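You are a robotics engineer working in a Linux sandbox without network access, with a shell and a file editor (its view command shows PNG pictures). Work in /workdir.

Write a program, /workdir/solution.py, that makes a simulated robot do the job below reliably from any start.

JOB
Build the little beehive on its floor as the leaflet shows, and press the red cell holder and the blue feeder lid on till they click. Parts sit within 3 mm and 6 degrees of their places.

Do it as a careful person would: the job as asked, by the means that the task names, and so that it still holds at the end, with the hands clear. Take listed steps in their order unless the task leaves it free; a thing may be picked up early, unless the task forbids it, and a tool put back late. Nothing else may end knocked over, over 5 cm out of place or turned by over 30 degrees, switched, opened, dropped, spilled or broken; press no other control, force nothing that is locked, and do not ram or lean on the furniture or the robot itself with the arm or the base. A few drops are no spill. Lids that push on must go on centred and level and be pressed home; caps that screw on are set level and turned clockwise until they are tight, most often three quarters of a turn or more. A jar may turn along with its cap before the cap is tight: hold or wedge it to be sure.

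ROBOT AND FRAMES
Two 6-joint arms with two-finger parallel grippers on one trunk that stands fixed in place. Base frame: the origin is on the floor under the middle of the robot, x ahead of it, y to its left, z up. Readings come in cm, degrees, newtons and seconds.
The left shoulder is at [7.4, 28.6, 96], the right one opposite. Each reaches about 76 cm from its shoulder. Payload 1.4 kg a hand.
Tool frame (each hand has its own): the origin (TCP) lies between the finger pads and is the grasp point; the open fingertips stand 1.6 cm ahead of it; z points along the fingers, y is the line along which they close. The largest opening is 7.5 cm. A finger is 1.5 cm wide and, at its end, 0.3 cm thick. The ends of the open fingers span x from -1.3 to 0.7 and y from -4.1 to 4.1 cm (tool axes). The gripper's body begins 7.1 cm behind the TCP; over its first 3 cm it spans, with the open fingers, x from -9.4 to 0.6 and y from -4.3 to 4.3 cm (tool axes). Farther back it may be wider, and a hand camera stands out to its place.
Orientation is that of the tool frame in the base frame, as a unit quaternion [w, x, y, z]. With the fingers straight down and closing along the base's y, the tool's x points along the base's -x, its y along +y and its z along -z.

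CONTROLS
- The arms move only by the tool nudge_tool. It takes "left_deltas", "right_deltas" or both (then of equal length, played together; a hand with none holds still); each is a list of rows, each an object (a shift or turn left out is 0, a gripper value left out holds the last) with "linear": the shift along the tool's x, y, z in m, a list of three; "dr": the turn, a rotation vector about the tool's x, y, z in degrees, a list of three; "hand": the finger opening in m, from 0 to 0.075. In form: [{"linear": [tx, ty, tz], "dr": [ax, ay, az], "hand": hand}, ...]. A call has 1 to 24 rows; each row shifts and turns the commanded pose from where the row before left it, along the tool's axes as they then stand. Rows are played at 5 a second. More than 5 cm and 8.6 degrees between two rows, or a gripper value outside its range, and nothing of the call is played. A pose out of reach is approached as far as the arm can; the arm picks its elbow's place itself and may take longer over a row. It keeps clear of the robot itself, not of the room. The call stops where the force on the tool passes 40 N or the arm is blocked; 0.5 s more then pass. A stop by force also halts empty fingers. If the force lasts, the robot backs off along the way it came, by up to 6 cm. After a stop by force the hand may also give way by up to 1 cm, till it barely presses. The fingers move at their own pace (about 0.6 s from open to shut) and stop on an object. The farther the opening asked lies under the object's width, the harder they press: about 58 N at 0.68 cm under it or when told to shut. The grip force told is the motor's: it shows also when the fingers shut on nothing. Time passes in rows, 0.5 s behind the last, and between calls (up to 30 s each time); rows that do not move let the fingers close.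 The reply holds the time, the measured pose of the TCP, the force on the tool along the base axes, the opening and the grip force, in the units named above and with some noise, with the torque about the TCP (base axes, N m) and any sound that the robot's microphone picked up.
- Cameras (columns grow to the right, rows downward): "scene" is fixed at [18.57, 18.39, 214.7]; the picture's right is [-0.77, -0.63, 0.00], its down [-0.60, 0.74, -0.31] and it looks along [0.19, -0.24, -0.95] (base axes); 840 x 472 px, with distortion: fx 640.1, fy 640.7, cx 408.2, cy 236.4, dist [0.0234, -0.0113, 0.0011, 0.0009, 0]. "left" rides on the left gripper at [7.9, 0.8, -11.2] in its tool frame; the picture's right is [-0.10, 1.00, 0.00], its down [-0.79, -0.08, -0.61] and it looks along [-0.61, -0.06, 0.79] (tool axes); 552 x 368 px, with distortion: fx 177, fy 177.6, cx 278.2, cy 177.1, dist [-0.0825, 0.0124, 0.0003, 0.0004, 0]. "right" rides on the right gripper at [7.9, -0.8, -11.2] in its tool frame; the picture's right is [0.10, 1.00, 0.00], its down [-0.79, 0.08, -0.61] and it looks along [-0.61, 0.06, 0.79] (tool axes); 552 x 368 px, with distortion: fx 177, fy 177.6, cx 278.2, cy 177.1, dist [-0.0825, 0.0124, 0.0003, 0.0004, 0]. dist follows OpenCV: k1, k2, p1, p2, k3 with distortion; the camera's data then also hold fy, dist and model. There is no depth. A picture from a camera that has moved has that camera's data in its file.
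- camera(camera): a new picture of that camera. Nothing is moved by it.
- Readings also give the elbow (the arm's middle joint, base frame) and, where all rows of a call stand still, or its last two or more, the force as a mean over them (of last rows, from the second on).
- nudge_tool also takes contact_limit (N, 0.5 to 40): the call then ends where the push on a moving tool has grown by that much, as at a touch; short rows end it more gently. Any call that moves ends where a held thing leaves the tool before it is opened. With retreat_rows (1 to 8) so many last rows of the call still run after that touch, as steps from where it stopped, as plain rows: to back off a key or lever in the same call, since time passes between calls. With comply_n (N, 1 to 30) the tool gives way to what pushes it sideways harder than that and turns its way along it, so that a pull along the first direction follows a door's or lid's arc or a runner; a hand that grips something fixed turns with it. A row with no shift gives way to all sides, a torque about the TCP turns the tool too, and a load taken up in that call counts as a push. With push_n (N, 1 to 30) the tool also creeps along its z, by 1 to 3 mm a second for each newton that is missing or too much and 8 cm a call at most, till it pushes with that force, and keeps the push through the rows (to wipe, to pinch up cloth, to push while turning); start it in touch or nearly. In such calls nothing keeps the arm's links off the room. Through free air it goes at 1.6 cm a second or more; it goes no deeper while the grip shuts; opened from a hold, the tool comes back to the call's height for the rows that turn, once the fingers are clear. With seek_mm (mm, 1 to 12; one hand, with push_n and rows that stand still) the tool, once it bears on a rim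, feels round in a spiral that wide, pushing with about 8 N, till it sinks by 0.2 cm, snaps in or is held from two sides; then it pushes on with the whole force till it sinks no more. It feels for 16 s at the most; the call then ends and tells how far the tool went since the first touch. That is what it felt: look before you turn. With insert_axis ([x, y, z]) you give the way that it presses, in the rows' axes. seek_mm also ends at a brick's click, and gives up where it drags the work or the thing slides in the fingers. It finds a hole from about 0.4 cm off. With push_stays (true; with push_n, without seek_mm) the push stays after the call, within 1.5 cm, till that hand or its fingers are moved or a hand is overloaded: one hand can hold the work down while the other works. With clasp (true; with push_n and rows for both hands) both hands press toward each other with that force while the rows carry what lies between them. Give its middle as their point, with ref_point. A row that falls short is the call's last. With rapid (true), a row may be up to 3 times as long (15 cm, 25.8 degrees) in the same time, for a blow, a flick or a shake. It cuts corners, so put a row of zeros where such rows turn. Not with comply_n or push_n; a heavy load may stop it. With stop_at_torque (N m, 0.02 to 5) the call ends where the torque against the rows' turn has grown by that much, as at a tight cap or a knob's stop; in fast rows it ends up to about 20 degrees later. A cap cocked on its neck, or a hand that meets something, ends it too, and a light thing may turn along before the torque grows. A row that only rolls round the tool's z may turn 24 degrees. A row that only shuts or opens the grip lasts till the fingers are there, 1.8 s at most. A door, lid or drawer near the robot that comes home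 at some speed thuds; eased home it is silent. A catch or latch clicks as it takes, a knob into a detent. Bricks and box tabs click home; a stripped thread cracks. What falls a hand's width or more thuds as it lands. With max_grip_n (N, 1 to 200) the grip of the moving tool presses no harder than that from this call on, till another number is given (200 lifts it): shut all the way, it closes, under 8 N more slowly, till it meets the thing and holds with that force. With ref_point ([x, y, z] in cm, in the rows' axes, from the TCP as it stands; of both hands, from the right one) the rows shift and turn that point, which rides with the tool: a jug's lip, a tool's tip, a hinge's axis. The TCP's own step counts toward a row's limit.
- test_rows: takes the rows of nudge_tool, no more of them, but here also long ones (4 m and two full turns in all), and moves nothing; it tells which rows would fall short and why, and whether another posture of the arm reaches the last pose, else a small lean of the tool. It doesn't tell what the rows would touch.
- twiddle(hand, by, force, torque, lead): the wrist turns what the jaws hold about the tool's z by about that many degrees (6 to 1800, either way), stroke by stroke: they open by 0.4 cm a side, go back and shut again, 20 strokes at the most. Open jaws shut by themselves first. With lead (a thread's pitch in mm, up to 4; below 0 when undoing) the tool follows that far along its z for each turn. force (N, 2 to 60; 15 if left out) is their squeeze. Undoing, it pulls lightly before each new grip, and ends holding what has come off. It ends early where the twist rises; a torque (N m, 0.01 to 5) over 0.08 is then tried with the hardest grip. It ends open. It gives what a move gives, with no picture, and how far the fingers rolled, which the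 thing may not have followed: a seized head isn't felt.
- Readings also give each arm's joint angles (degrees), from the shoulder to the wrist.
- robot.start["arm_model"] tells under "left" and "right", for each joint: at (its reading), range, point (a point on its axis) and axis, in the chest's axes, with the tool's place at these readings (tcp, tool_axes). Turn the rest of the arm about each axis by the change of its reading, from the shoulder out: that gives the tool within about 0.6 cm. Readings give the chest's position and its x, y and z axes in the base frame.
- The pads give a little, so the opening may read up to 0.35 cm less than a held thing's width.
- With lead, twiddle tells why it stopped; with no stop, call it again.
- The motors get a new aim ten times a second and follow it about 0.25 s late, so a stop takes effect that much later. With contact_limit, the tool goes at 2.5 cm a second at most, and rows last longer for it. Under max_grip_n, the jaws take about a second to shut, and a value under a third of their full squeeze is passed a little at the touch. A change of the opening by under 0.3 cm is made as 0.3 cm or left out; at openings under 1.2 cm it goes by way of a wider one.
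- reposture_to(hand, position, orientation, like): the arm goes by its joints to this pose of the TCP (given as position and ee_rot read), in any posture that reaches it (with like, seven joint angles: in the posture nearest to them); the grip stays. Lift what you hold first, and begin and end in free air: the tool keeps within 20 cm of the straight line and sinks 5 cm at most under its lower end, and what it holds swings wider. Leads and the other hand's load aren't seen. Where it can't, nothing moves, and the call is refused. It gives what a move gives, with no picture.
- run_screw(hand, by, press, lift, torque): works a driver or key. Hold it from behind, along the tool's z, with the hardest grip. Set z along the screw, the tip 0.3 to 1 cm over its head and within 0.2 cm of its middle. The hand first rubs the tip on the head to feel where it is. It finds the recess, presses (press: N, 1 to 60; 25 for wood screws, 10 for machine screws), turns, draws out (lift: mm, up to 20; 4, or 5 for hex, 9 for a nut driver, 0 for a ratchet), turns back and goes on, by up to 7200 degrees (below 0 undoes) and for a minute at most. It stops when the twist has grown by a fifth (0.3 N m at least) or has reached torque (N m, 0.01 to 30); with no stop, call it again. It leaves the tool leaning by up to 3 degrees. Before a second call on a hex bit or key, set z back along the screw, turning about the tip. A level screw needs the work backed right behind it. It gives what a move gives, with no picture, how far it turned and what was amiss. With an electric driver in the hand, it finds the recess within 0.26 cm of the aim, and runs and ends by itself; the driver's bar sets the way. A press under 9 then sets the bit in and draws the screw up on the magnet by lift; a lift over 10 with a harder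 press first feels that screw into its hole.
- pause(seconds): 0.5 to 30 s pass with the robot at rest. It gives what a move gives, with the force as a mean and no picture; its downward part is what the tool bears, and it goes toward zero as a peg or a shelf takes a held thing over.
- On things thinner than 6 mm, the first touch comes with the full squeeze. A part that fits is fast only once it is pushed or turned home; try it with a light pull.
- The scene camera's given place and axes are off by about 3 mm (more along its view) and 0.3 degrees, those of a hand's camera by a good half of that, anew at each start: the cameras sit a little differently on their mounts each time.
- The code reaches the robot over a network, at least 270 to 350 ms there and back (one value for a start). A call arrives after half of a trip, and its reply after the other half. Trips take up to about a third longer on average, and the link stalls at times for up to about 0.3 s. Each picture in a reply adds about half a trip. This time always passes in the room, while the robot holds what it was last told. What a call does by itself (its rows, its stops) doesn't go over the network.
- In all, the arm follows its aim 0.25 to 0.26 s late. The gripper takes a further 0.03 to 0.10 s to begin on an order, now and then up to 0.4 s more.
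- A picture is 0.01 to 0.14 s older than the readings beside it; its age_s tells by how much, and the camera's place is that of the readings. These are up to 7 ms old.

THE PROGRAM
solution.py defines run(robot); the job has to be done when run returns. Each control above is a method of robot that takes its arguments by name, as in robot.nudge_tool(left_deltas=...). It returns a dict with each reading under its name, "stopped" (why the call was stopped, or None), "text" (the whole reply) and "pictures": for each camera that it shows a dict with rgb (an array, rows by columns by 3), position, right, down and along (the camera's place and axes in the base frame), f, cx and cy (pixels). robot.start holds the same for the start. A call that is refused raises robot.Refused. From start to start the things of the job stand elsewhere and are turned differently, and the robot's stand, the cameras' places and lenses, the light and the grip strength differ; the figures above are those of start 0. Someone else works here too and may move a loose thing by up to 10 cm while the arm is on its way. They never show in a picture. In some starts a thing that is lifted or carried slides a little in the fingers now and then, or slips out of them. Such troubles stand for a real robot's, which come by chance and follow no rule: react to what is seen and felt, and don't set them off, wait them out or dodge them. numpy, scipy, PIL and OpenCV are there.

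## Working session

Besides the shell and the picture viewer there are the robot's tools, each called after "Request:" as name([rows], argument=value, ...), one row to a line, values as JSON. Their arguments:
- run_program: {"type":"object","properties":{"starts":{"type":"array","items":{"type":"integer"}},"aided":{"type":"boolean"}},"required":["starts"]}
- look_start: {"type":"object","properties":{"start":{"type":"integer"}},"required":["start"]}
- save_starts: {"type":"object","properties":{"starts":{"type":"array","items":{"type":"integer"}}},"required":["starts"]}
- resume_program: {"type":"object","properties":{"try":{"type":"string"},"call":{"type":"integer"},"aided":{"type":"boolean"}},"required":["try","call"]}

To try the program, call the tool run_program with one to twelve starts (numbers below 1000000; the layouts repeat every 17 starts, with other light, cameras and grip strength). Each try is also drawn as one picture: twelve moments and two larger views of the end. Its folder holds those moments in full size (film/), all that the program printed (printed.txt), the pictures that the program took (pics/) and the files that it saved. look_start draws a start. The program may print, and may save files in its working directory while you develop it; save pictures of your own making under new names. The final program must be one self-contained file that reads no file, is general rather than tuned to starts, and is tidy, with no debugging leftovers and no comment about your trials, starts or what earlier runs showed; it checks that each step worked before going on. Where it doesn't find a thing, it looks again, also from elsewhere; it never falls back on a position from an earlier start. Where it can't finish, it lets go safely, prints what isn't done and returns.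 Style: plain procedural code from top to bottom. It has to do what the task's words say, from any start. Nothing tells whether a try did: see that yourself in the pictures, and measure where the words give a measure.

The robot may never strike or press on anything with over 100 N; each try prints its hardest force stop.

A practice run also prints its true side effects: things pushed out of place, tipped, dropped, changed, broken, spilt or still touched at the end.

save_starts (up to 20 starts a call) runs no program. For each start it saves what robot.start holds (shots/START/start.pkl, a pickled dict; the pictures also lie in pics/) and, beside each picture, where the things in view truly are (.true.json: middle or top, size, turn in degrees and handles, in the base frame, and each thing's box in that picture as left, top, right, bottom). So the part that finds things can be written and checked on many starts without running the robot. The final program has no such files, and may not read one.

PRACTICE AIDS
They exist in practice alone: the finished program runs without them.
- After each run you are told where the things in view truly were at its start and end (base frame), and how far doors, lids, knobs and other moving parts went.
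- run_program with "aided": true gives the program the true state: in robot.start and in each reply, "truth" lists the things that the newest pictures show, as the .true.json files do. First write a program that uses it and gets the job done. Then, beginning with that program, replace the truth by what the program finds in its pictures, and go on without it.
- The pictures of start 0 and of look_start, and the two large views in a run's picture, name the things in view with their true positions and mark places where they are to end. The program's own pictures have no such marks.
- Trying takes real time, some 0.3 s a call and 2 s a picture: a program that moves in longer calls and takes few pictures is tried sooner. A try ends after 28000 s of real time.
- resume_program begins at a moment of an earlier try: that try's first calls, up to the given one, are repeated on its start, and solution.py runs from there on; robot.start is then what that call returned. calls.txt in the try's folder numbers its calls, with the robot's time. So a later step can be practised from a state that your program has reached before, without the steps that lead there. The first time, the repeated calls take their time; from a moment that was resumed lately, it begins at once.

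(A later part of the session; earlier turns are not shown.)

```bash
cd /workdir && cat src/g_find.py src/h_plan.py
```

```text
# ------------------------------------------------------------------------------------------------------ finding things
# A tint is (log red/green, log blue/green, log brightness), less that of the table. A colour runs from shade to light.

COLOURS = {"table": ((0.0, 0.0, -0.7), (0.0, 0.0, 0.2)), "grey": ((0.14, -0.16, -0.5), (0.11, -0.09, 0.5)),
           "pine": ((0.36, -0.56, 0.1), (0.17, -0.26, 0.38)), "brown": ((0.52, -0.95, -1.2), (0.33, -0.42, -0.1)),
           "dark": ((0.55, -0.6, -1.8), (0.36, -0.25, -0.4)), "yellow": ((0.33, -1.3, -0.8), (0.19, -0.6, 0.25)),
           "sage": ((0.03, -0.43, -1.0), (0.04, -0.3, 0.25)), "green": ((-0.66, -0.7, -1.1), (-0.3, -0.42, 0.0)),
           "red": ((1.05, -0.2, -0.7), (0.55, -0.08, 0.05)), "blue": ((-0.38, 0.26, -0.6), (-0.13, 0.11, 0.15))}
PAINT = {"floor": ["brown"], "grille": ["grey"], "block": ["yellow"], "box": ["sage"], "dummy": ["dark"],
         "crown": ["pine"], "holder": ["red"], "dish": ["grey"], "cup": ["green"], "lid": ["blue"], "roof": ["grey"],
         "leaflet": ["grey"], "sheet": ["grey", "pine"], "stand": ["pine", "brown", "dark", "yellow"],
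         **dict.fromkeys(FRAMES, ["pine", "yellow", "brown"])}
TABLE_TINT = {}
CELLS = corners(np.arange(10, 100), np.arange(-70, 70), (TABLE,))   # the table's plane, centimetre by centimetre
GROUND = {"bare": np.zeros(len(CELLS), bool), "seen": np.zeros(len(CELLS), bool)}


def tint_of(colours):
    logs = np.log(np.maximum(colours, 0) + 10)
    return np.stack([logs[..., 0] - logs[..., 1], logs[..., 2] - logs[..., 1], logs.mean(axis=-1)], axis=-1)


def values_at(image, pixels):
    rows, columns = image.shape[:2]
    return image[np.clip(np.rint(pixels[..., 1]).astype(int), 0, rows - 1),
                 np.clip(np.rint(pixels[..., 0]).astype(int), 0, columns - 1)]


def learn_table_tint(view):
    """Takes the commonest bluish tint in the middle of the work area as the table's."""
    points = corners(np.arange(35, 70), np.arange(-40, 40), (TABLE,))
    pixels, inside = project(view, points)
    tints = tint_of(values_at(view["soft"], pixels[inside & ~robot_hides(view["camera"], points)]))
    blueness = tints[:, 1] - tints[:, 0]
    tint = np.median(tints[blueness >= np.percentile(blueness, 75)], axis=0)
    TABLE_TINT[view["camera"]] = np.median(tints[np.argsort(length((tints - tint)[:, :2]))[:len(tints) // 3]], axis=0)


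def shares_of(view, colours):
    """For colours in a view: the share of each of COLOURS."""
    tints = (tint_of(colours) - TABLE_TINT[view["camera"]]).astype(np.float32)
    likely = []
    for ends in np.array(list(COLOURS.values()), np.float32):
        width = 0.035 + 0.1 * length(ends.mean(axis=0)[:2])
        scale = np.array([width, width, 0.3], np.float32)
        away, run = (tints - ends[0]) / scale, (ends[1] - ends[0]) / scale
        away -= np.clip(away @ run / (run @ run), 0, 1)[..., None] * run
        likely.append((1 + np.sum(away * away, axis=-1) / 6) ** -4.5 / width ** 1.5)
    return np.stack(likely, axis=-1) / (sum(likely) + 0.15)[..., None]


def colour_shares(view):
    if "shares" not in view:
        view["shares"] = shares_of(view, view["soft"])
    return view["shares"]


def map_ground(view):
    """Notes which cells the view shows, and where it shows the bare table."""
    pixels, inside = project(view, CELLS)
    seen = inside & ~robot_hides(view["camera"], CELLS) & ~things_hide(view["camera"], CELLS, things())
    GROUND["seen"] |= seen
    GROUND["bare"] |= seen & (values_at(colour_shares(view), pixels)[:, 0] > 0.6)
    solid = cv2.morphologyEx(GROUND["bare"].reshape(90, -1).astype(np.uint8), cv2.MORPH_OPEN, np.ones((3, 3)))
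    patches = cv2.connectedComponents(cv2.dilate(solid, np.ones((9, 9))))[1][solid > 0]
    GROUND["outline"] = ConvexHull(CELLS[solid.ravel() > 0][patches == np.bincount(patches).argmax(), :2]).equations


def off_table(points):
    """How far the points lie outside the part of the table that has been seen; below zero inside."""
    return np.max(points[..., :2] @ GROUND["outline"][:, :2].T + GROUND["outline"][:, 2], axis=-1)


def points_inside(shape):
    points = RANDOM.uniform(shape["low"], shape["high"], (3000, 3))
    return points[depth_outside(shape, points) < -0.05][:120]


SOLIDS = {name: points_inside(shape) for name, shape in SHAPES.items()}


def paint_of(name):
    return np.isin(list(COLOURS), PAINT[name]).astype(np.float32)


def family(name):
    return [other for other in things() if name in lineage(other)]


def top_samples(name):
    """Points on top of a thing and of what it carries, with their paints, and pairs of low and high points just beside
    it. They are given in the base's axes, from the point on the table under its origin."""
    members = family(name)
    extent = np.vstack([carried(where(member), SHAPES[member]["points"]) for member in members])[:, :2]
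    across, along = (np.arange(low - 1.5, high + 1.5, 0.25) for low, high in zip(extent.min(axis=0), extent.max(axis=0)))
    grid = corners(across, along, (TABLE,))
    sky = where(name)[:3, 3] + 5000 * UP
    hits = np.array([first_hit(SHAPES[member], into(where(member), sky), into(where(member), grid)) for member in members])
    height = np.maximum((sky[2] - TABLE) * (1 - hits.min(axis=0)), 0).astype(np.float32).reshape(len(across), -1)
    near, far = (cv2.dilate(height, cv2.getStructuringElement(cv2.MORPH_ELLIPSE, (size, size))) for size in (5, 7))
    core = RANDOM.permutation(np.flatnonzero(cv2.erode(height, np.ones((3, 3))) > 0))[:60]
    ring = RANDOM.permutation(np.flatnonzero(~binary_fill_holes(near) & (far > 0)))[:40]
    grid -= (*where(name)[:2, 3], TABLE)
    heights = height.ravel()[core] * (RANDOM.uniform(0.2, 1, len(core)) if name == "box" else 1)
    return (grid[core] + np.outer(heights, UP), np.array([paint_of(members[i]) for i in hits.argmin(axis=0)[core]]),
            np.array([grid[ring], grid[ring] + np.outer(far.ravel()[ring], UP)]))


def open_pixels(view, names):
    """A map of where the picture shows neither the robot nor these things."""
    fx, fy, cx, cy, *distortion = view["lens"]
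    rows, columns = view["image"].shape[:2]
    pixels = corners(np.arange(1.5, rows, 4), np.arange(1.5, columns, 4), (0,))[:, None, 1::-1].copy()
    rays = cv2.undistortPoints(pixels, np.array([[fx, 0, cx], [0, fy, cy], [0, 0, 1]]), np.array(distortion, float))
    eye = where(view["camera"])
    rays = np.c_[rays[:, 0], np.ones(len(rays))] @ eye[:3, :3].T
    points = eye[:3, 3] + rays * np.minimum((eye[2, 3] - TABLE) / np.maximum(-rays[:, 2], 1e-6), 400)[:, None]
    hidden = robot_hides(view["camera"], points) | things_hide(view["camera"], points, names)
    return ~cv2.resize(hidden.reshape(len(np.arange(1.5, rows, 4)), -1).astype(np.uint8), (columns, rows)).astype(bool)


def colour_match(view, shown, samples, places):
    """For each place (x, y, turn): how well the colours on and beside the thing fit, and what share of it shows."""
    core, paints, ring = samples
    points, count = np.vstack([core, *ring]), len(core)
    flat = (points[:, :2] @ (1, 1j)) * np.exp(1j * np.radians(places[:, 2:])) + places[:, :2] @ [[1], [1j]]
    pixels, inside = project(view, np.dstack([flat.real, flat.imag, 0 * flat.real + points[:, 2] + TABLE]))
    seen, shares = inside & values_at(shown, pixels), values_at(colour_shares(view), pixels)
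    on = np.sum(np.sum(shares[:, :count] * paints, axis=-1) * seen[:, :count], axis=1) / (seen[:, :count].sum(axis=1) + 1)
    beside = 0.7 * shares[:, count:] @ paints.mean(axis=0) + 0.3 * (1 - shares[:, count:, 0])
    beside = np.where(seen[:, count:], beside, 0.15).reshape(len(places), 2, -1)
    return on - beside.min(axis=1).mean(axis=1), seen[:, :count].mean(axis=1)


def joint_match(views, shown, samples, places):
    """The colour match over several views; what shows only a little counts for less."""
    match, share = np.transpose([colour_match(*pair, samples, places) for pair in zip(views, shown)], (1, 0, 2))
    return np.sum(match * share, axis=0) / np.maximum(share.sum(axis=0), 0.7)


def candidates(views, shown, name, samples):
    """The places (x, y, turn) on the table that the colours speak for, for a thing that lies as it does now."""
    size = length(SHAPES[name]["high"] - SHAPES[name]["low"])
    spacing = min(0.5 + size / 12, 2.5)
    span = 1 if is_round(name) else 180 if is_upright(name) and name not in ("floor", "crown", "stand") else 360
    if name == "leaflet":
        places = corners(np.arange(50, 100, spacing), np.arange(-40, 25, spacing), (-100, -90, -80))
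    else:
        places = corners(np.arange(12, 95, spacing), np.arange(-62, 56, spacing), np.arange(0, span, 22.5))
        places = places[off_table(places) < 3 - size / 5]
    few = samples[0][:16], samples[1][:16], samples[2][:, :6]
    places = places[np.argsort(-joint_match(views, shown, few, places))[:800]]
    for noise in (0.5, 0.4, 0.3, 0.2, 0.1):
        places = places[np.argsort(-joint_match(views, shown, samples, places))[:100]]
        steps = RANDOM.normal(size=(7, len(places), 3)) * (spacing, spacing, 110 * spacing / size) * noise
        places = np.vstack([places, *(places + steps)])
    scores = joint_match(views, shown, samples, places)
    chosen = []
    for place in places[np.argsort(-scores)[:np.sum(scores > max(0.1, 0.6 * scores.max()))]]:
        if len(chosen) < 3 and all(length((place - other)[:2]) > 2 or abs(wrapped(place[2] - other[2], span)) > 12
                                   for other in chosen):
            chosen.append(place)
    return chosen + [place + 180 * UP for place in chosen[:1] if span == 360]


def is_upright(name):
    return tilt_of(where(name)) < 10


def is_round(name):
    return name in PARTS and PARTS[name]["round"] and is_upright(name)


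def table_spread(name, shift, turn):
    """The spread of a thing that rests on the table."""
    if not is_upright(name):
        return np.array([shift] * 3 + [turn / 2] * 3)
    return np.array([shift, shift, 1e-3, 1e-3, 1e-3, 1e-3 if is_round(name) else turn])


def overall(fit, names=None):
    """The share of these bodies' edge points that a fit has matched."""
    counts, shares = np.transpose([fit[name] for name in names or fit])
    return counts @ shares / (counts.sum() + 4)


def search(views, name, rest):
    """Looks all over the table for a thing that lies as in the pose rest. Returns a score and the best pose."""
    rest = shifted(*-rest[:2, 3]) @ rest
    put(name, rest)
    members, samples = family(name), top_samples(name)
    shown = [open_pixels(view, [other for other in things() if other not in members]) for view in views]
    best = 0.0, rest
    for x, y, turn in candidates(views, shown, name, samples):
        put(name, shifted(x, y) @ turned(z=turn) @ rest)
        for share in (1.0, 0.4):
            lock_on(views, members, name, table_spread(name, 0.6 * share, 5 * share))
        fit = refine(views, members, {name: table_spread(name, 0.5, 4)}, {name: where(name)})
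        place = np.array([[*where(name)[:2, 3], yaw_of(where(name) @ inverse(rest))]])
        score = joint_match(views, shown, samples, place)[0] * overall(fit)
        best = max(best, (score, where(name)), key=lambda pair: pair[0])
    return best


def aim_by_colour(view, hand):
    """Turns a hand about its camera till the known things and the bare table show in their colours."""
    loose = [name for name in things() if WORLD[name]["parent"] is None]
    samples = [top_samples(name) for name in loose]
    ground = CELLS[RANDOM.permutation(np.flatnonzero(GROUND["bare"] & (np.abs(CELLS[:, 1]) < 50)))[:400]]
    points = np.vstack([ground] + [core + (*where(name)[:2, 3], TABLE) for name, (core, _, _) in zip(loose, samples)])
    paints = np.vstack([np.tile(np.eye(len(COLOURS))[0], (len(ground), 1))] + [sample[1] for sample in samples])
    keep = ~things_hide(view["camera"], points + 0.1 * UP, things())
    eye, shown = where(view["camera"]), open_pixels(view, [])
    local, paints = into(eye, points[keep]), paints[keep]
    turns = np.zeros((1, 3))
    for noise, count in ((3.5, 1500), (1.0, 30), (0.4, 30)):
        turns = (turns[:, None] + RANDOM.normal(size=(len(turns), count, 3)) * noise).reshape(-1, 3)
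        pixels, inside = project(view, carried(eye, local @ Rotation.from_rotvec(turns, degrees=True).as_matrix()))
        match = np.sum(values_at(colour_shares(view), pixels) * paints, axis=-1)
        scores = np.where(inside & values_at(shown, pixels), match, 0.55).mean(axis=1)
        turns = turns[np.argsort(-scores)[:15]]
    put(hand, eye @ turned(*turns[0]) @ inverse(WORLD[view["camera"]]["pose"]))


# ----------------------------------------------------------------------------------------------------------- planning
# Choices are weighed by costs; BARRED or more means that it can't be done.

BARRED = 100.0
REST = {"left": np.array([15.0, -32, 110, 78, 0, 0]), "right": np.array([-15.0, -32, 110, 78, 0, 0])}
SHUNNED = {hand: [] for hand in HANDS}      # postures that the arm has failed to reach
TRUNK = make_shape([(-20, 9, -36, 36, 0, 95), (-20, 12, -14, 14, 95, 160)], spacing=20)


def skin(hulls, spacing):
    """Points all over these convex pieces."""
    points = []
    for face in np.vstack([hull["faces"] for hull in hulls]):
        count = int(np.ceil(length(face - np.roll(face, 1, axis=0)).max() / spacing))
        points += [(i, j, count - i - j) @ face / count for i in range(count + 1) for j in range(count + 1 - i)]
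    points = np.array(points)
    spread = np.unique(np.round(points / spacing), axis=0, return_index=True)[1]
    return np.vstack([points[spread]] + [hull["corners"] for hull in hulls])


FINGER_SKIN = np.vstack([skin(FINGER_HULLS[:1], 0.5), skin(FINGER_HULLS[1:], 1.2)])
PALM_SKIN = skin(PALM_HULLS + CAMERA_HULLS, 2.0)
HAND_SKIN = skin(PALM_HULLS + CAMERA_HULLS, 4.0)
LINK_SKINS = {index: skin([LINK_HULLS[index]], 7.0) for index in (2, 3)}
HAND_MARGINS = np.r_[np.tile(0.07 * (1.6 - FINGER_SKIN[:, 2]), 2), np.full(len(PALM_SKIN), 1.0)]


def hand_points(opening):
    finger = FINGER_SKIN + (0, opening / 2, 0)
    return np.vstack([finger, finger * (1, -1, 1), PALM_SKIN])


def outside_bounds(shape, points):
    return length(np.maximum(np.maximum(shape["low"] - points, points - shape["high"]), 0))


def hand_room(tool, opening, names):
    """The least room, up to 1 cm, that the hand has beyond its margins."""
    points = carried(tool, hand_points(opening))
    room = min(1.0, np.min(points[:, 2] - HAND_MARGINS) - TABLE + 0.1)
    for name in names:
        local = into(where(name), points)
        near = outside_bounds(SHAPES[name], local) < HAND_MARGINS + room
        if near.any():
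            room = min(room, np.min(depth_outside(SHAPES[name], local[near]) - HAND_MARGINS[near]))
    return room


def crowding(tool, opening, names):
    """The cost of a hand's nearness to these things."""
    room = hand_room(tool, opening, names)
    return BARRED if room < -0.15 else 8 * max(0.3 - room, 0)


def strain(hand, tools):
    """The cost of tool poses for the arm's joints."""
    joints = joints_for(hand, tools)
    room = np.minimum(joints - JOINT_LOW, JOINT_HIGH - joints)
    room[..., 2] = np.minimum(joints[..., 2] - JOINT_LOW[2], 3 * (140 - joints[..., 2]))
    tight = np.maximum(1 - room / (40, 40, 60, 18, 70, 35), 0)
    shunned = sum(20 * np.maximum(1 - length(joints - posture) / 30, 0) for posture in SHUNNED[hand])
    return tight ** 2 @ (3, 3, 6, 2, 3, 3) + shunned + BARRED * (room < (5, 5, 13, 3, 8, 6)).any(axis=-1)


def grasp_strain(hand, name, frames):
    """The cost of holding a part at these poses and lifting it, for each of its turns and grasps."""
    part = PARTS[name]
    tools = frames[..., None, None, :, :] @ part["turns"][:, None] @ part["grasps"]
    lifted = strain(hand, shifted(z=max(part["lift"], 2.5) + 2) @ tools)
    return strain(hand, tools) + np.where(lifted < BARRED, lifted / 2, lifted) + part["costs"]


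def rough_cost(name, starts, goals):
    """The cost of taking a part from start to goal poses in one grasp, whatever stands in the way."""
    return np.min([(0.6 * grasp_strain(hand, name, starts).min(axis=-2) + grasp_strain(hand, name, goals).min(axis=-2))
                   .min(axis=-1) for hand in HANDS], axis=0)


def others_than(name):
    return [other for other in things() if name not in lineage(other)]


def plan_grasp(name, goal):
    """The best hand, grasp and opening to take a part from where it is to the goal; None if there is none."""
    part, ends = PARTS[name], (where(name), goal)
    costs = np.array([[grasp_strain(hand, name, end) for hand in HANDS] for end in ends])
    openings = {}
    while True:
        totals = 0.6 * costs[0].min(axis=1) + costs[1].min(axis=1)
        side, index = np.unravel_index(totals.argmin(), totals.shape)
        if totals[side, index] >= BARRED / 2:
            return None
        keys = [(end, costs[end, side, :, index].argmin(), index) for end in (0, 1)]
        width = part["widths"][index]
        if all(key in openings for key in keys):
            return {"cost": totals[side, index], "hand": HANDS[side], "opening": openings[keys[0]], "width": width,
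                    "grasp": part["turns"][keys[0][1]] @ part["grasps"][index]}
        end, turn, _ = key = next(key for key in keys if key not in openings)
        tool = ends[end] @ part["turns"][turn] @ part["grasps"][index]
        if end == 0:
            cost, openings[key] = min((crowding(tool, opening, things()) + max(width + 2.4 - opening, 0), opening)
                                      for opening in np.minimum(width + np.array([2.4, 1.6, 1.0]), 7.5))
        else:
            cost, openings[key] = crowding(tool, width + 0.6, others_than(name)), None
        costs[end, :, turn, index] += cost


def footprint(name, margin):
    low, high = SHAPES[name]["low"] - margin, SHAPES[name]["high"] + margin
    return corners(*(np.linspace(low[i], high[i], int((high[i] - low[i]) / 1.5) + 2) for i in (0, 1)), (0.5,))


def table_poses(xs, ys, turns):
    return np.array([shifted(x, y, TABLE) @ turned(z=turn) for x, y, turn in corners(xs, ys, turns)])


def spread_over(frames, points):
    return np.einsum("nij,mj->nmi", frames[:, :3, :3], points) + frames[:, None, :3, 3]


def gaps_to(name, frame, points):
    """How near each set of points comes to a thing at that pose."""
    return outside_bounds(SHAPES[name], into(frame, points)).min(axis=-1)


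def table_cost(points, room):
    """The cost of each set of points for lying off the table, or with less than this room from anything unknown."""
    known = GROUND["bare"].copy()
    for name in things():
        known |= outside_bounds(SHAPES[name], into(where(name), CELLS)) < 2.5 + SHAPES[name]["high"][2] / 3
    known = cv2.morphologyEx(known.reshape(90, -1).astype(np.uint8), cv2.MORPH_CLOSE, np.ones((2, 2)))
    clear = cv2.morphologyEx(known | (off_table(CELLS) > -1.5).reshape(90, -1), cv2.MORPH_CLOSE, np.ones((3, 3)))
    cells = (points[..., :2] - CELLS[0, :2])[..., ::-1]
    gaps = values_at(cv2.distanceTransform(clear, cv2.DIST_L2, 5), cells).min(axis=-1)
    free = (values_at(known, cells) & (off_table(points) < -0.5)).all(axis=-1)
    return BARRED * ~free + 15 * np.maximum(1 - gaps / room, 0) ** 2


def site_points(sites):
    """The table that the hive needs at these poses of its floor."""
    return spread_over(sites, np.vstack([footprint("floor", 0.3), footprint("roof", 0.3)]))


def choose_site():
    """Where the hive is best built, and the small parts that lie in the way there."""
    sites = np.vstack([where("floor")[None], table_poses(np.arange(32, 60, 2), np.arange(-18, 15, 2), range(0, 360, 15))])
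    points, costs, in_way = site_points(sites), np.r_[0, np.full(len(sites) - 1, 4.0)], {}
    for name in others_than("floor"):
        gaps = gaps_to(name, where(name), points)
        if name in SMALL:
            in_way[name] = gaps < 1.5
            costs += np.where(in_way[name], 2.5, 0.3 * np.maximum(4 - gaps, 0))
        elif WORLD[name]["parent"] is None:
            costs += np.where(gaps < 1, BARRED, 0.6 * np.maximum(4 - gaps, 0))
    costs[1:] += table_cost(points[1:], 8)
    order = np.r_[0, 1 + np.flatnonzero(costs[1:] < BARRED)]
    costs[order[1:]] += rough_cost("floor", sites[0], sites[order[1:]])
    for name in ("grille", "block", "box", FRAMES[0], FRAMES[2], "dummy", "crown", "lid", "roof"):
        seats = sites[order] @ seat_in_hive(name)
        at_seat = np.min([grasp_strain(hand, name, seats).min(axis=(1, 2)) for hand in HANDS], axis=0)
        direct = rough_cost(name, where(name), seats) if name in things() else at_seat
        costs[order] += np.minimum(direct, at_seat + 9) * (1.7 if name in IN_STAND else 1)
    best = order[costs[order].argmin()]
    return sites[best], [name for name in in_way if in_way[name][best]]


def choose_spot(name, site):
    """A free pose on the table, off the hive's site, that a part can be put at and taken on from; None for none."""
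    spots = table_poses(np.arange(22, 62, 2.5), np.arange(-45, 46, 2.5), [0] if is_round(name) else range(0, 180, 30))
    points = spread_over(spots, footprint(name, 0.3))
    gaps = np.min([gaps_to(other, where(other), points) for other in others_than(name)]
                  + [gaps_to(other, site, points) - 1 for other in ("floor", "roof")], axis=0)
    costs = table_cost(points, 16) + np.where(gaps > 1.5, 0.5 * np.maximum(7 - gaps, 0), BARRED)
    spots, costs, seat = spots[costs < BARRED], costs[costs < BARRED], site @ seat_in_hive(name)
    costs += rough_cost(name, where(name), spots) + np.minimum(rough_cost(name, spots, seat), BARRED / 3)
    return next((spots[i] for i in np.argsort(costs)[:15] if costs[i] < BARRED / 2 and plan_grasp(name, spots[i])), None)


def other_hand(hand):
    return HANDS[hand == "left"]


def held_by(hand):
    return [name for name in things() if hand in lineage(name)]


def way_cost(hand, postures, other_hulls):
    """For each posture: the cost of coming near to things, the table, the trunk and the other arm."""
    tool = inverse(where(hand))
    load = [carried(tool @ where(name), SHAPES[name]["points"][::1 + len(SHAPES[name]["points"]) // 90])
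            for name in held_by(hand)]
    own = np.vstack([HAND_SKIN, corners((-1, 0.7), np.array([-0.5, 0.5]) * ARMS[hand]["opening"], (-3, 1.6))] + load)
    points = spread_over(np.array([true_tool(hand, joints) for joints in postures]), own)
    frames = np.array([joint_frames(hand, joints) for joints in postures])
    whole = np.hstack([points] + [spread_over(frames[:, index], part) for index, part in LINK_SKINS.items()])
    gaps = [gaps_to(name, where(name), whole) for name in things() if hand not in lineage(name)]
    gaps.append(depth_outside(TRUNK, whole.reshape(-1, 3)).reshape(len(postures), -1).min(axis=1))
    for hull, frame in other_hulls:
        gaps.append((into(frame, whole) @ hull["planes"][:, :3].T + hull["planes"][:, 3]).max(axis=2).min(axis=1) - 1.5)
    gaps, height = np.min(gaps, axis=0), points[..., 2].min(axis=1) - TABLE
    return np.maximum(3.5 - gaps, 0) ** 2 + 20 * (np.minimum(gaps, height) < 0.5) + np.maximum(11 - height, 0) / 5


def postures_along(hand, corners_of_way, shift, turn):
    """Postures along straight joint moves, no more than about a shift and a turn of the tool apart."""
    postures = []
    for first, second in zip(corners_of_way, corners_of_way[1:]):
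        tools = [tool_at(hand, joints) for joints in np.linspace(first, second, 7)]
        steps = np.array([step_between(*pair) for pair in zip(tools, tools[1:])])
        count = 6 * max(length(steps[:, :3]).max() / shift, length(steps[:, 3:]).max() / turn)
        postures += list(np.linspace(first, second, max(1, int(np.ceil(count))) + 1)[1:])
    return postures


def plan_way(hand, goal):
    """The cost and the corners, in joint angles, of the clearest way from the arm's posture to the goal."""
    start, hulls = ARMS[hand]["joints"], robot_hulls(other_hand(hand))
    best = np.inf, None
    for first, second, drawn_in in sorted(itertools.product((0, 12, 28), (0, 12, 28), (0, 0.45)), key=sum):
        vias = [np.clip(end + rise * np.array([0, -1, 0, 1, 0, 0]), JOINT_LOW + 3, JOINT_HIGH - 3)
                for end, rise in ((start, first), (goal, second))]
        vias[1:1] = [(1 - drawn_in) * (vias[0] + vias[1]) / 2 + drawn_in * REST[hand]] if drawn_in else []
        effort = (first + second + 60 * drawn_in) / 20
        if effort < best[0]:
            way = [start, *vias, goal]
            cost = effort + way_cost(hand, postures_along(hand, way, 3, 12) + [goal], hulls).sum()
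            best = min(best, (cost, way), key=lambda pair: pair[0])
    return best


def assume(hand, joints):
    ARMS[hand]["joints"] = joints
    put(hand, true_tool(hand, joints))


def is_in_way(other, goal):
    """Whether the way of one arm to a posture would be clearer with the other arm parked."""
    hand, now = other_hand(other), ARMS[other]["joints"]
    cost = plan_way(hand, goal)[0]
    if cost < 1 or np.abs(now - REST[other]).max() < 5:
        return False
    assume(other, REST[other])
    cost -= plan_way(hand, goal)[0]
    assume(other, now)
    return cost > 1


def plan_watch(worker, name, drop):
    """The posture from which the other hand's camera best sees a part in the worker's hand come down by drop."""
    hand, now = other_hand(worker), {side: ARMS[side]["joints"] for side in HANDS}
    hulls, eye = robot_hulls(worker), where(hand + " camera")
    assume(worker, joints_to_read(worker, shifted(z=-drop) @ where(worker)))
    hulls += robot_hulls(worker)
    low, high = np.maximum(SHAPES[name]["low"], (-99, -99, PARTS[name]["key"][2])), SHAPES[name]["high"]
    points = carried(where(name), corners(*np.linspace(low, np.minimum(high, (99, 99, low[2] + 2.5)), 4).T))
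    target, best_range = points.mean(axis=0), 19 + 0.35 * length(high - low)
    options = corners(np.arange(-180, 180, 15), (25, 40, 55, 70), (-80, -40, 0, 40, 80))
    sights = np.tile([tool_pose(target, *option) for option in options], (4, 1, 1))
    ranges = np.repeat(best_range + np.array([0, 4, 9, 16]), len(options))
    tools = sights @ turned(y=6) @ shifted(*-WORLD[hand + " camera"]["pose"][:3, 3])
    tools[:, :3, 3] -= ranges[:, None] * sights[:, :3, 2]
    tools, ranges = np.vstack([tools, where(hand)[None]]), np.r_[ranges, length(target - eye[:3, 3])]
    lines = np.vstack([sights[:, :3, 2], unit(target - eye[:3, 3])])
    alike = lines @ unit(target - where(worker + " camera")[:3, 3])
    costs = strain(hand, tools) / 2 + np.abs(ranges - best_range) / 4 + 4 * alike ** 2 + 6 * (lines[:, 2] + 0.65) ** 2
    costs[-1] += -0.8 if lines[-1] @ eye[:3, 2] > 0.7 else BARRED
    best = np.inf, REST[hand]
    for index in np.argsort(costs)[:150]:
        if costs[index] < min(best[0], BARRED / 2):
            joints = joints_to_read(hand, tools[index])
            assume(hand, joints)
            hidden = robot_hides(hand + " camera", points) | things_hide(hand + " camera", points, loose_things())
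            cost = costs[index] + 8 * hidden.mean() + 3 * way_cost(hand, [joints], hulls)[0]
            best = min(best, (cost, joints), key=lambda pair: pair[0])
    for side in HANDS:
        assume(side, now[side])
    return best[1]
```

```bash
cd /workdir && cat src/i_move.py src/j_look.py
```

```text
# ------------------------------------------------------------------------------------------------------------- moving
# A joint's command has to lead its reading by a steady sag and, while it turns, by the slack of its friction. Both are
# learnt on the way. A joint that breaks loose goes some least way, so a smaller change needs a run-up.

SAG = np.array([0.0, -0.27, 0.0, -0.2, 0.0, 0.05])
SLACK = np.array([0.35, 1.22, 0.78, 0.6, 0.65, 0.6])
LEAST_CHANGE = np.array([0.25, 0.5, 0.45, 0.35, 0.35, 0.35])
RUN_UP = np.array([0.7, 1.1, 1.1, 1.0, 1.0, 1.0])
STIFFNESS = np.array([80.0, 80.0, 80.0, 10.0, 10.0, 10.0])      # N m per radian
JOINT_SETS = np.array(list(itertools.product((0, 1), repeat=6)))
SHOULDER = np.eye(6)[1]
TCP = np.zeros(3)
HEARD = []


def take_readings(reply):
    HEARD.extend(sound for sound in ("click", "thud") if sound in reply["text"])
    for hand in HANDS:
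        ARMS[hand]["opening"] = reply[hand + "_opening"]
        assume(hand, read_joints(reply, hand))


def wake_arms(robot):
    """Takes the first readings, and sets the cameras where they are said to be."""
    pictures = robot.start["pictures"]
    take_readings(robot.start)
    put("scene camera", camera_pose(pictures["scene"]))
    for hand in HANDS:
        ARMS[hand].update(command=ARMS[hand]["joints"], sag=SAG, slack=SLACK, seen_at=None, width=0.0,
                          doubt=np.array([np.diag([0.2, slack / 4]) ** 2 for slack in SLACK]))
        put(hand + " camera", where(hand) @ inverse(read_tool(robot.start, hand)) @ camera_pose(pictures[hand]), hand)


def doubt_sag(hand, degrees):
    ARMS[hand]["doubt"][:, 0, 0] += degrees ** 2


def learn_lead(hand, way, shortfall):
    """A Kalman step for each joint's sag and slack, from how far it fell short of its aim when turning that way."""
    arm, rates = ARMS[hand], np.c_[np.abs(way), way]
    spread = np.einsum("jab,jb->ja", arm["doubt"], rates)
    gain = spread / (np.sum(spread * rates, axis=1) + 0.1 ** 2)[:, None]
    arm["sag"] = np.clip(arm["sag"] + gain[:, 0] * np.clip(shortfall, -0.8, 0.8), -3, 3)
    arm["slack"] = np.clip(arm["slack"] + gain[:, 1] * np.clip(shortfall, -0.4, 0.4), SLACK / 3, SLACK * 2.5)
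    arm["doubt"] += np.diag([0.05, 0.015]) ** 2 - gain[:, :, None] * spread[:, None]


def rows_through(hand, commands):
    tools = [tool_at(hand, joints) for joints in [ARMS[hand]["command"], *commands]]
    return [row_between(*pair) for pair in zip(tools, tools[1:])]


def stay_put(robot, hand, reply):
    """Makes the place where the arm has got to its command again."""
    ARMS[hand].update(command=ARMS[hand]["joints"], sag=SAG)
    doubt_sag(hand, 0.3)
    take_readings(robot.reposture_to(hand=hand, position=reply[hand + "_position"], orientation=reply[hand + "_ee_rot"],
                                     like=reply[hand + "_joint angles"]))


def play(robot, hand, commands, opening=None):
    """Plays joint commands as rows, and makes sure that the arm got through and still has what it held."""
    arm = ARMS[hand]
    commands = postures_along(hand, [arm["command"], *commands], 4.6, 8.0)
    rows = rows_through(hand, commands)
    if opening is not None:
        rows[0]["hand"] = min(opening, 7.5) / 100
    for first in range(0, len(rows), 24):
        reply = robot.nudge_tool(**{hand + "_deltas": rows[first:first + 24]})
        take_readings(reply)
        arm["command"] = commands[first:first + 24][-1]
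        hindered = reply["stopped"] or "out of reach" in reply["text"]
        if hindered:
            stay_put(robot, hand, reply)
        if held_by(hand) and arm["opening"] < arm["width"] / 3:
            name = held_by(hand)[0]
            forget(name)
            raise Trouble(f"the {name} slipped out of the fingers")
        if hindered:
            raise Trouble(f"the {hand} arm was hindered")
    return reply


def set_grip(robot, hand, opening):
    play(robot, hand, [ARMS[hand]["command"]] * 3, opening)
    doubt_sag(hand, 0.3)


def travel(robot, hand, goal, opening=None):
    """Takes the arm briskly to a posture, clear of everything."""
    arm, goal = ARMS[hand], np.clip(goal, JOINT_LOW + (2, 2, 10, 2, 2, 2), JOINT_HIGH - 2)
    if np.abs(goal - arm["joints"]).max() < 3 and (opening is None or abs(opening - arm["opening"]) < 0.3):
        return
    way = plan_way(hand, goal)[1]
    last = next((corner for corner in way[::-1] if np.abs(goal - corner).max() > 1), way[0])
    end = goal + arm["sag"] + arm["slack"] * np.clip((goal - last) / 3, -0.6, 0.6)
    fine = postures_along(hand, [arm["command"], *way[1:-1], end], 0.75, 1.45)
    steps = sorted({0, 2, *range(6, len(fine), 5), *(len(fine) - back for back in (1, 2, 4))} & set(range(len(fine))))
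    commands = [fine[step] for step in steps] + [end, goal + arm["sag"]]
    trial = robot.test_rows(**{hand + "_deltas": rows_through(hand, commands[::-1 - len(commands) // 24][::-1])})
    if hand + " hand would fall short" in trial:
        SHUNNED[hand].append(goal)
        raise Trouble(f"the {hand} arm can't get there")
    reply = play(robot, hand, commands, opening)
    doubt_sag(hand, 0.2)
    if np.abs(goal - arm["joints"]).max() > 3.5:
        stay_put(robot, hand, reply)


def park(robot, hand):
    travel(robot, hand, REST[hand])


def go_to(robot, hand, tool, opening=None):
    """Takes the tool briskly to a pose; the other arm makes way first where it has to."""
    goal = joints_to_read(hand, tool)
    if is_in_way(other_hand(hand), goal):
        park(robot, other_hand(hand))
    travel(robot, hand, goal, opening)


def creep(robot, hand, change, free=True, run_up=False):
    """Turns the joints slowly by change and leaves them slack. In free air it learns their sag and slack."""
    arm, way = ARMS[hand], np.sign(change)
    if run_up:
        way[1:3] = np.where(change[1:3] > -RUN_UP[1:3], np.abs(way[1:3]), -1)
    aim = arm["joints"] + change
    end = np.clip(aim + arm["sag"] + way * arm["slack"], JOINT_LOW + (0, 0, 6, 0, 0, 0), JOINT_HIGH)
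    if run_up:
        ramp = [end - share * way * (RUN_UP + 2 * arm["slack"]) for share in (1, 1, 0.75, 0.5, 0.25, 0)]
    else:
        count = max(2, len(postures_along(hand, [arm["joints"], aim], 0.6, 1.8)))
        ramp = list(np.linspace(end - change - 0.1 * way * arm["slack"], end, count + 1))
    play(robot, hand, ramp + [end, end, aim + arm["sag"]])
    if free:
        learn_lead(hand, way, aim - arm["joints"])


def point_rates(hand, point):
    """The jacobian for a point in the tool's axes."""
    rates = jacobian(hand, ARMS[hand]["joints"])
    rates[:3] += np.cross(np.radians(rates[3:].T), where(hand)[:3, :3] @ point).T
    return rates


def best_change(rates, wanted, least):
    """The change that does most of what the wanted one does, by these weighed rates. Each joint that turns adds its
    own error, and one that would turn by under its least change is unsure."""
    miss, used = rates @ wanted, rates.T * JOINT_SETS[:, :, None]
    changes = np.linalg.solve(used @ used.transpose(0, 2, 1) + 0.01 * np.eye(6), (used @ miss)[..., None])[..., 0]
    errors = np.where(np.abs(changes) < least, least, 0.07) * JOINT_SETS * length(rates.T)
    best = np.argmin(length(np.hstack([changes @ rates.T - miss, errors])))
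    return changes[best] * JOINT_SETS[best]


def steer(robot, hand, goal, point=TCP, twist=0.4, free=True):
    """One slow step toward a tool pose, judged at a point in the tool's axes. twist: the turn that hardly matters."""
    rates = point_rates(hand, point) / np.array([0.06, 0.06, 0.1, 0.7, 0.7, twist])[:, None]
    change = best_change(rates, joints_to_read(hand, goal) - ARMS[hand]["joints"], LEAST_CHANGE)
    if change.any():
        creep(robot, hand, change, free)


def glide(robot, hand, goal, point=TCP, twist=0.4, within=0.25):
    """Moves the hand slowly, and straight up or down, to a tool pose."""
    def miss():
        return carried(goal, point) - carried(where(hand), point)

    for _ in range(int(abs(miss()[2]) / 3.2) + 3):
        rise = miss()[2]
        steer(robot, hand, shifted(z=rise / np.ceil(abs(rise) / 3.5 + 1e-6) - rise) @ goal, point, twist)
        if length(miss()) < within:
            return
    if length(miss()) > within + 0.4:
        raise Trouble(f"the {hand} hand is blocked")


def lift(robot, hand, height, gently=True):
    """Raises the hand straight up, as far as the arm reaches."""
    start = where(hand)
    rises = [1.0] * gently + list(np.linspace(gently, height, int(np.ceil((height - gently) / 3.5)) + 1)[1:])
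    for rise in rises:
        if rise == rises[0] or strain(hand, shifted(z=rise) @ start) < BARRED:
            steer(robot, hand, shifted(z=rise) @ start, free=rise > 1)


def sink(robot, hand, goal, point=TCP, twist=0.4):
    """Lowers the hand along the upright line through the goal till it bears on something or is well under the goal."""
    step = 0.7
    while step < 1.5 and where(hand)[2, 3] > goal[2, 3] - 0.4:
        height = where(hand)[2, 3]
        steer(robot, hand, shifted(z=height - step - goal[2, 3]) @ goal, point, twist, free=False)
        if height - where(hand)[2, 3] < 0.35:
            step += 0.5 if where(hand)[2, 3] > goal[2, 3] + 0.2 else 1


def bear_down(robot, hand, force):
    """Sets the arm to press straight down with about this force, in newtons, from where it stands."""
    arm = ARMS[hand]
    lead = -np.degrees(np.degrees(jacobian(hand, arm["joints"])[2]) / 100 * force / STIFFNESS)
    end = arm["joints"] + arm["sag"] + lead
    return play(robot, hand, postures_along(hand, [arm["command"], end], 0.8, 2) + [end])


# ------------------------------------------------------------------------------------------------------------ looking

ERROR_SPREAD = np.array([0.5, 0.7, 0.7, 1.5, 1.5, 1.5, 0.3, 0.3, 0.3])
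HAND_SPREAD = np.array([0.5, 0.5, 0.5, 1.2, 1.2, 1.2])
SURVEY = [(15, -32, 110, 78, 0, 0), (-22, -10, 92, 80, 0, 0), (-25, 22, 55, 84, 0, 0), (10, 10, 70, 82, 0, 0)]
SURE = {"leaflet": 0.2, "roof": 0.42, "crown": 0.3, "floor": 0.22, "stand": 0.3, "box": 0.35,
        "grille": 0.45, "dish": 0.42, "lid": 0.45, "block": 0.4, "holder": 0.45, "cup": 0.45,
        **dict.fromkeys(IN_STAND, 0.3)}
PLAIN, DOUBTFUL = 0.62, 0.42        # of the evidence that a thing is where it is believed to be


def take_views(robot, cameras):
    return [make_view(camera, robot.camera(camera=camera)["pictures"][camera]) for camera in cameras]


def learn_error(hand):
    """Makes the arm's error explain where the hand has been seen to be."""
    arm, seen = ARMS[hand], where(hand)
    for _ in range(2):
        tool = true_tool(hand, arm["joints"])
        miss = (step_between(tool, seen).reshape(2, 3) @ tool[:3, :3].T).ravel()
        rates = np.c_[jacobian(hand, arm["joints"] + arm["error"][:6]), np.eye(6)[:, :3]] * ERROR_SPREAD
        arm["error"] = arm["error"] + ERROR_SPREAD * np.linalg.lstsq(rates, miss, rcond=None)[0]
    arm["seen_at"] = arm["joints"]


def fit_views(views, spreads, boldness=1):
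    """Fits the hands, the things on the table and, within these spreads, the things that are in doubt."""
    hands = sorted((hand for hand in HANDS if any(hand in view["camera"] for view in views)), key=held_by)
    names, doubts = others_than("leaflet"), {}
    spreads = {name: spread * boldness for name, spread in spreads.items()}
    for hand in hands:
        arm = ARMS[hand]
        moved = 99 if arm["seen_at"] is None else np.abs(arm["joints"] - arm["seen_at"]).max()
        doubts[hand] = HAND_SPREAD * min((0.2 + moved / 30) * boldness, 1)
        for name in set(spreads) & set(held_by(hand)):
            lock_on([view for view in views if hand in view["camera"]], family(name), name, spreads[name])
        for share in (1, 0.3) if moved > 15 else (1,):
            lock_on(views, names, hand, doubts[hand] * share)
    for name in spreads:
        if lineage(name)[-1] not in HANDS:
            lock_on(views, family(name), name, spreads[name])
    free = {name: table_spread(name, 0.15, 0.7) for name in names if WORLD[name]["parent"] is None}
    free.update({view["camera"]: np.full(6, 0.2) for view in views if "scene" in view["camera"]}, **doubts)
    free.update(spreads)
    fit = refine(views, names, free, {name: WORLD[name]["pose"] for name in free})
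    for hand in hands:
        learn_error(hand)
    return fit


def colour_seen(views, name):
    """How many of the points inside a thing the views should show, and in what share of them its colour shows."""
    points, matches = carried(where(name), SOLIDS[name]), []
    for view in views:
        pixels, inside = project(view, points)
        hiding = [other for other in things() if other != name]
        inside &= ~robot_hides(view["camera"], points) & ~things_hide(view["camera"], points, hiding)
        matches += list(shares_of(view, values_at(view["soft"], pixels[inside])) @ paint_of(name))
    return len(matches), np.sum(matches) / max(1, len(matches))


def evidence(views, fit, name):
    """How well edges and colours bear out a thing's pose, from 0 to 1. What hardly shows isn't doubted."""
    counts, shares = np.transpose([fit[member] for member in family(name)])
    count, colour = colour_seen(views, name)
    return min((counts @ shares + 10) / (counts.sum() + 14), 0.25 + (1.5 * count * colour + 6) / (count + 12))


def look(robot, cameras, spreads):
    """Takes pictures and fits them, with wider spreads where needed. Makes sure that the things in doubt are there."""
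    views, before, fits = take_views(robot, cameras), (dict(WORLD), dict(ARMS)), []
    for boldness in (1, 2.5, 5):
        for state, start in zip((WORLD, ARMS), before):
            state.update({name: dict(entry) for name, entry in start.items()})
        fit = fit_views(views, spreads, boldness)
        scores = {name: evidence(views, fit, name) for name in spreads}
        fits.append((sum(scores.values()) - 0.02 * boldness, scores, dict(WORLD), dict(ARMS)))
        if min(scores.values()) > PLAIN:
            break
    _, scores, world, arms = max(fits, key=lambda entry: entry[0])
    WORLD.update(world)
    for hand in HANDS:
        ARMS[hand] = before[1][hand]
        ARMS[hand].update(arms[hand])
    if min(scores.values()) < DOUBTFUL:
        raise Trouble(f"the {min(scores, key=scores.get)} isn't where it was expected")


def find(views, name):
    """Searches the views for a thing on the table, and keeps it where it fits best if that is well enough."""
    score, frame = search(views, name, shifted(z=TABLE))
    put(name, frame, None if score > SURE[name] else "nowhere")
    return score


def find_bearings(views):
    """From the first views: the table, the large things, and how the cameras sit on the hands and the hands point."""
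    for view in views:
        learn_table_tint(view)
    map_ground(views[0])
    for name in SURE:
        put(name, np.eye(4), "nowhere")
    for name, members in COMES_WITH.items():
        for member, place in members.items():
            put(member, place, name)
    for name in missing_things():
        if name not in SMALL:
            find(views[:1], name)
    for hand, view in zip(HANDS, views[1:]):
        camera = view["camera"]
        refine([view], [hand], {camera: np.array([0.15, 0.15, 0.2, 0.17, 0.17, 0.17])}, {camera: WORLD[camera]["pose"]})
        aim_by_colour(view, hand)


def missing_things():
    return [name for name in SURE if WORLD[name]["parent"] == "nowhere"]


def survey(robot, wanted, least=1):
    """Checks what is on the table and searches for what is missing, from at least so many postures and till the
    wanted things are found."""
    for count, posture in enumerate(SURVEY, 1):
        for hand in HANDS:
            mirror = [1 if hand == "left" else -1, 1, 1, 1, 1, 1]
            travel(robot, hand, np.array(posture, float) * mirror, None if held_by(hand) else 7.5)
        views = take_views(robot, ["scene", *HANDS])
        if not TABLE_TINT:
            find_bearings(views)
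        fit = fit_views(views, {name: slip_spread(name, 2) for hand in HANDS for name in held_by(hand)})
        for name in [name for name in fit if WORLD[name]["parent"] is None and evidence(views, fit, name) < DOUBTFUL]:
            forget(name)
        for view in views:
            map_ground(view)
        for name in missing_things():
            find(views, name)
        if count >= least and set(wanted) <= set(things()):
            return


def slip_spread(name, scale):
    """The spread of a held part, in its own axes: it can shift and turn between the pads, and little across them."""
    across = np.abs(WORLD[name]["pose"][1, :3])
    spread = np.r_[0.25 - 0.19 * across, 0.8 + 1.7 * across] * scale
    spread[5] *= 1e-3 if PARTS[name]["round"] else 1
    return spread


def seat_spread(name, scale):
    return np.array([0.15, 0.15, 0.15, 1.5, 1.5, 1e-3 if PARTS[name]["round"] else 1.5]) * scale


def rest_spreads(name, scale):
    """The spreads of a thing at rest, and of what it stands on the table with."""
    base = lineage(name)[-1]
    if base == name:
        return {name: table_spread(name, 0.5 * scale, 4 * scale)}
    return {base: table_spread(base, 0.3 * scale, 2 * scale), name: seat_spread(name, scale)}
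```

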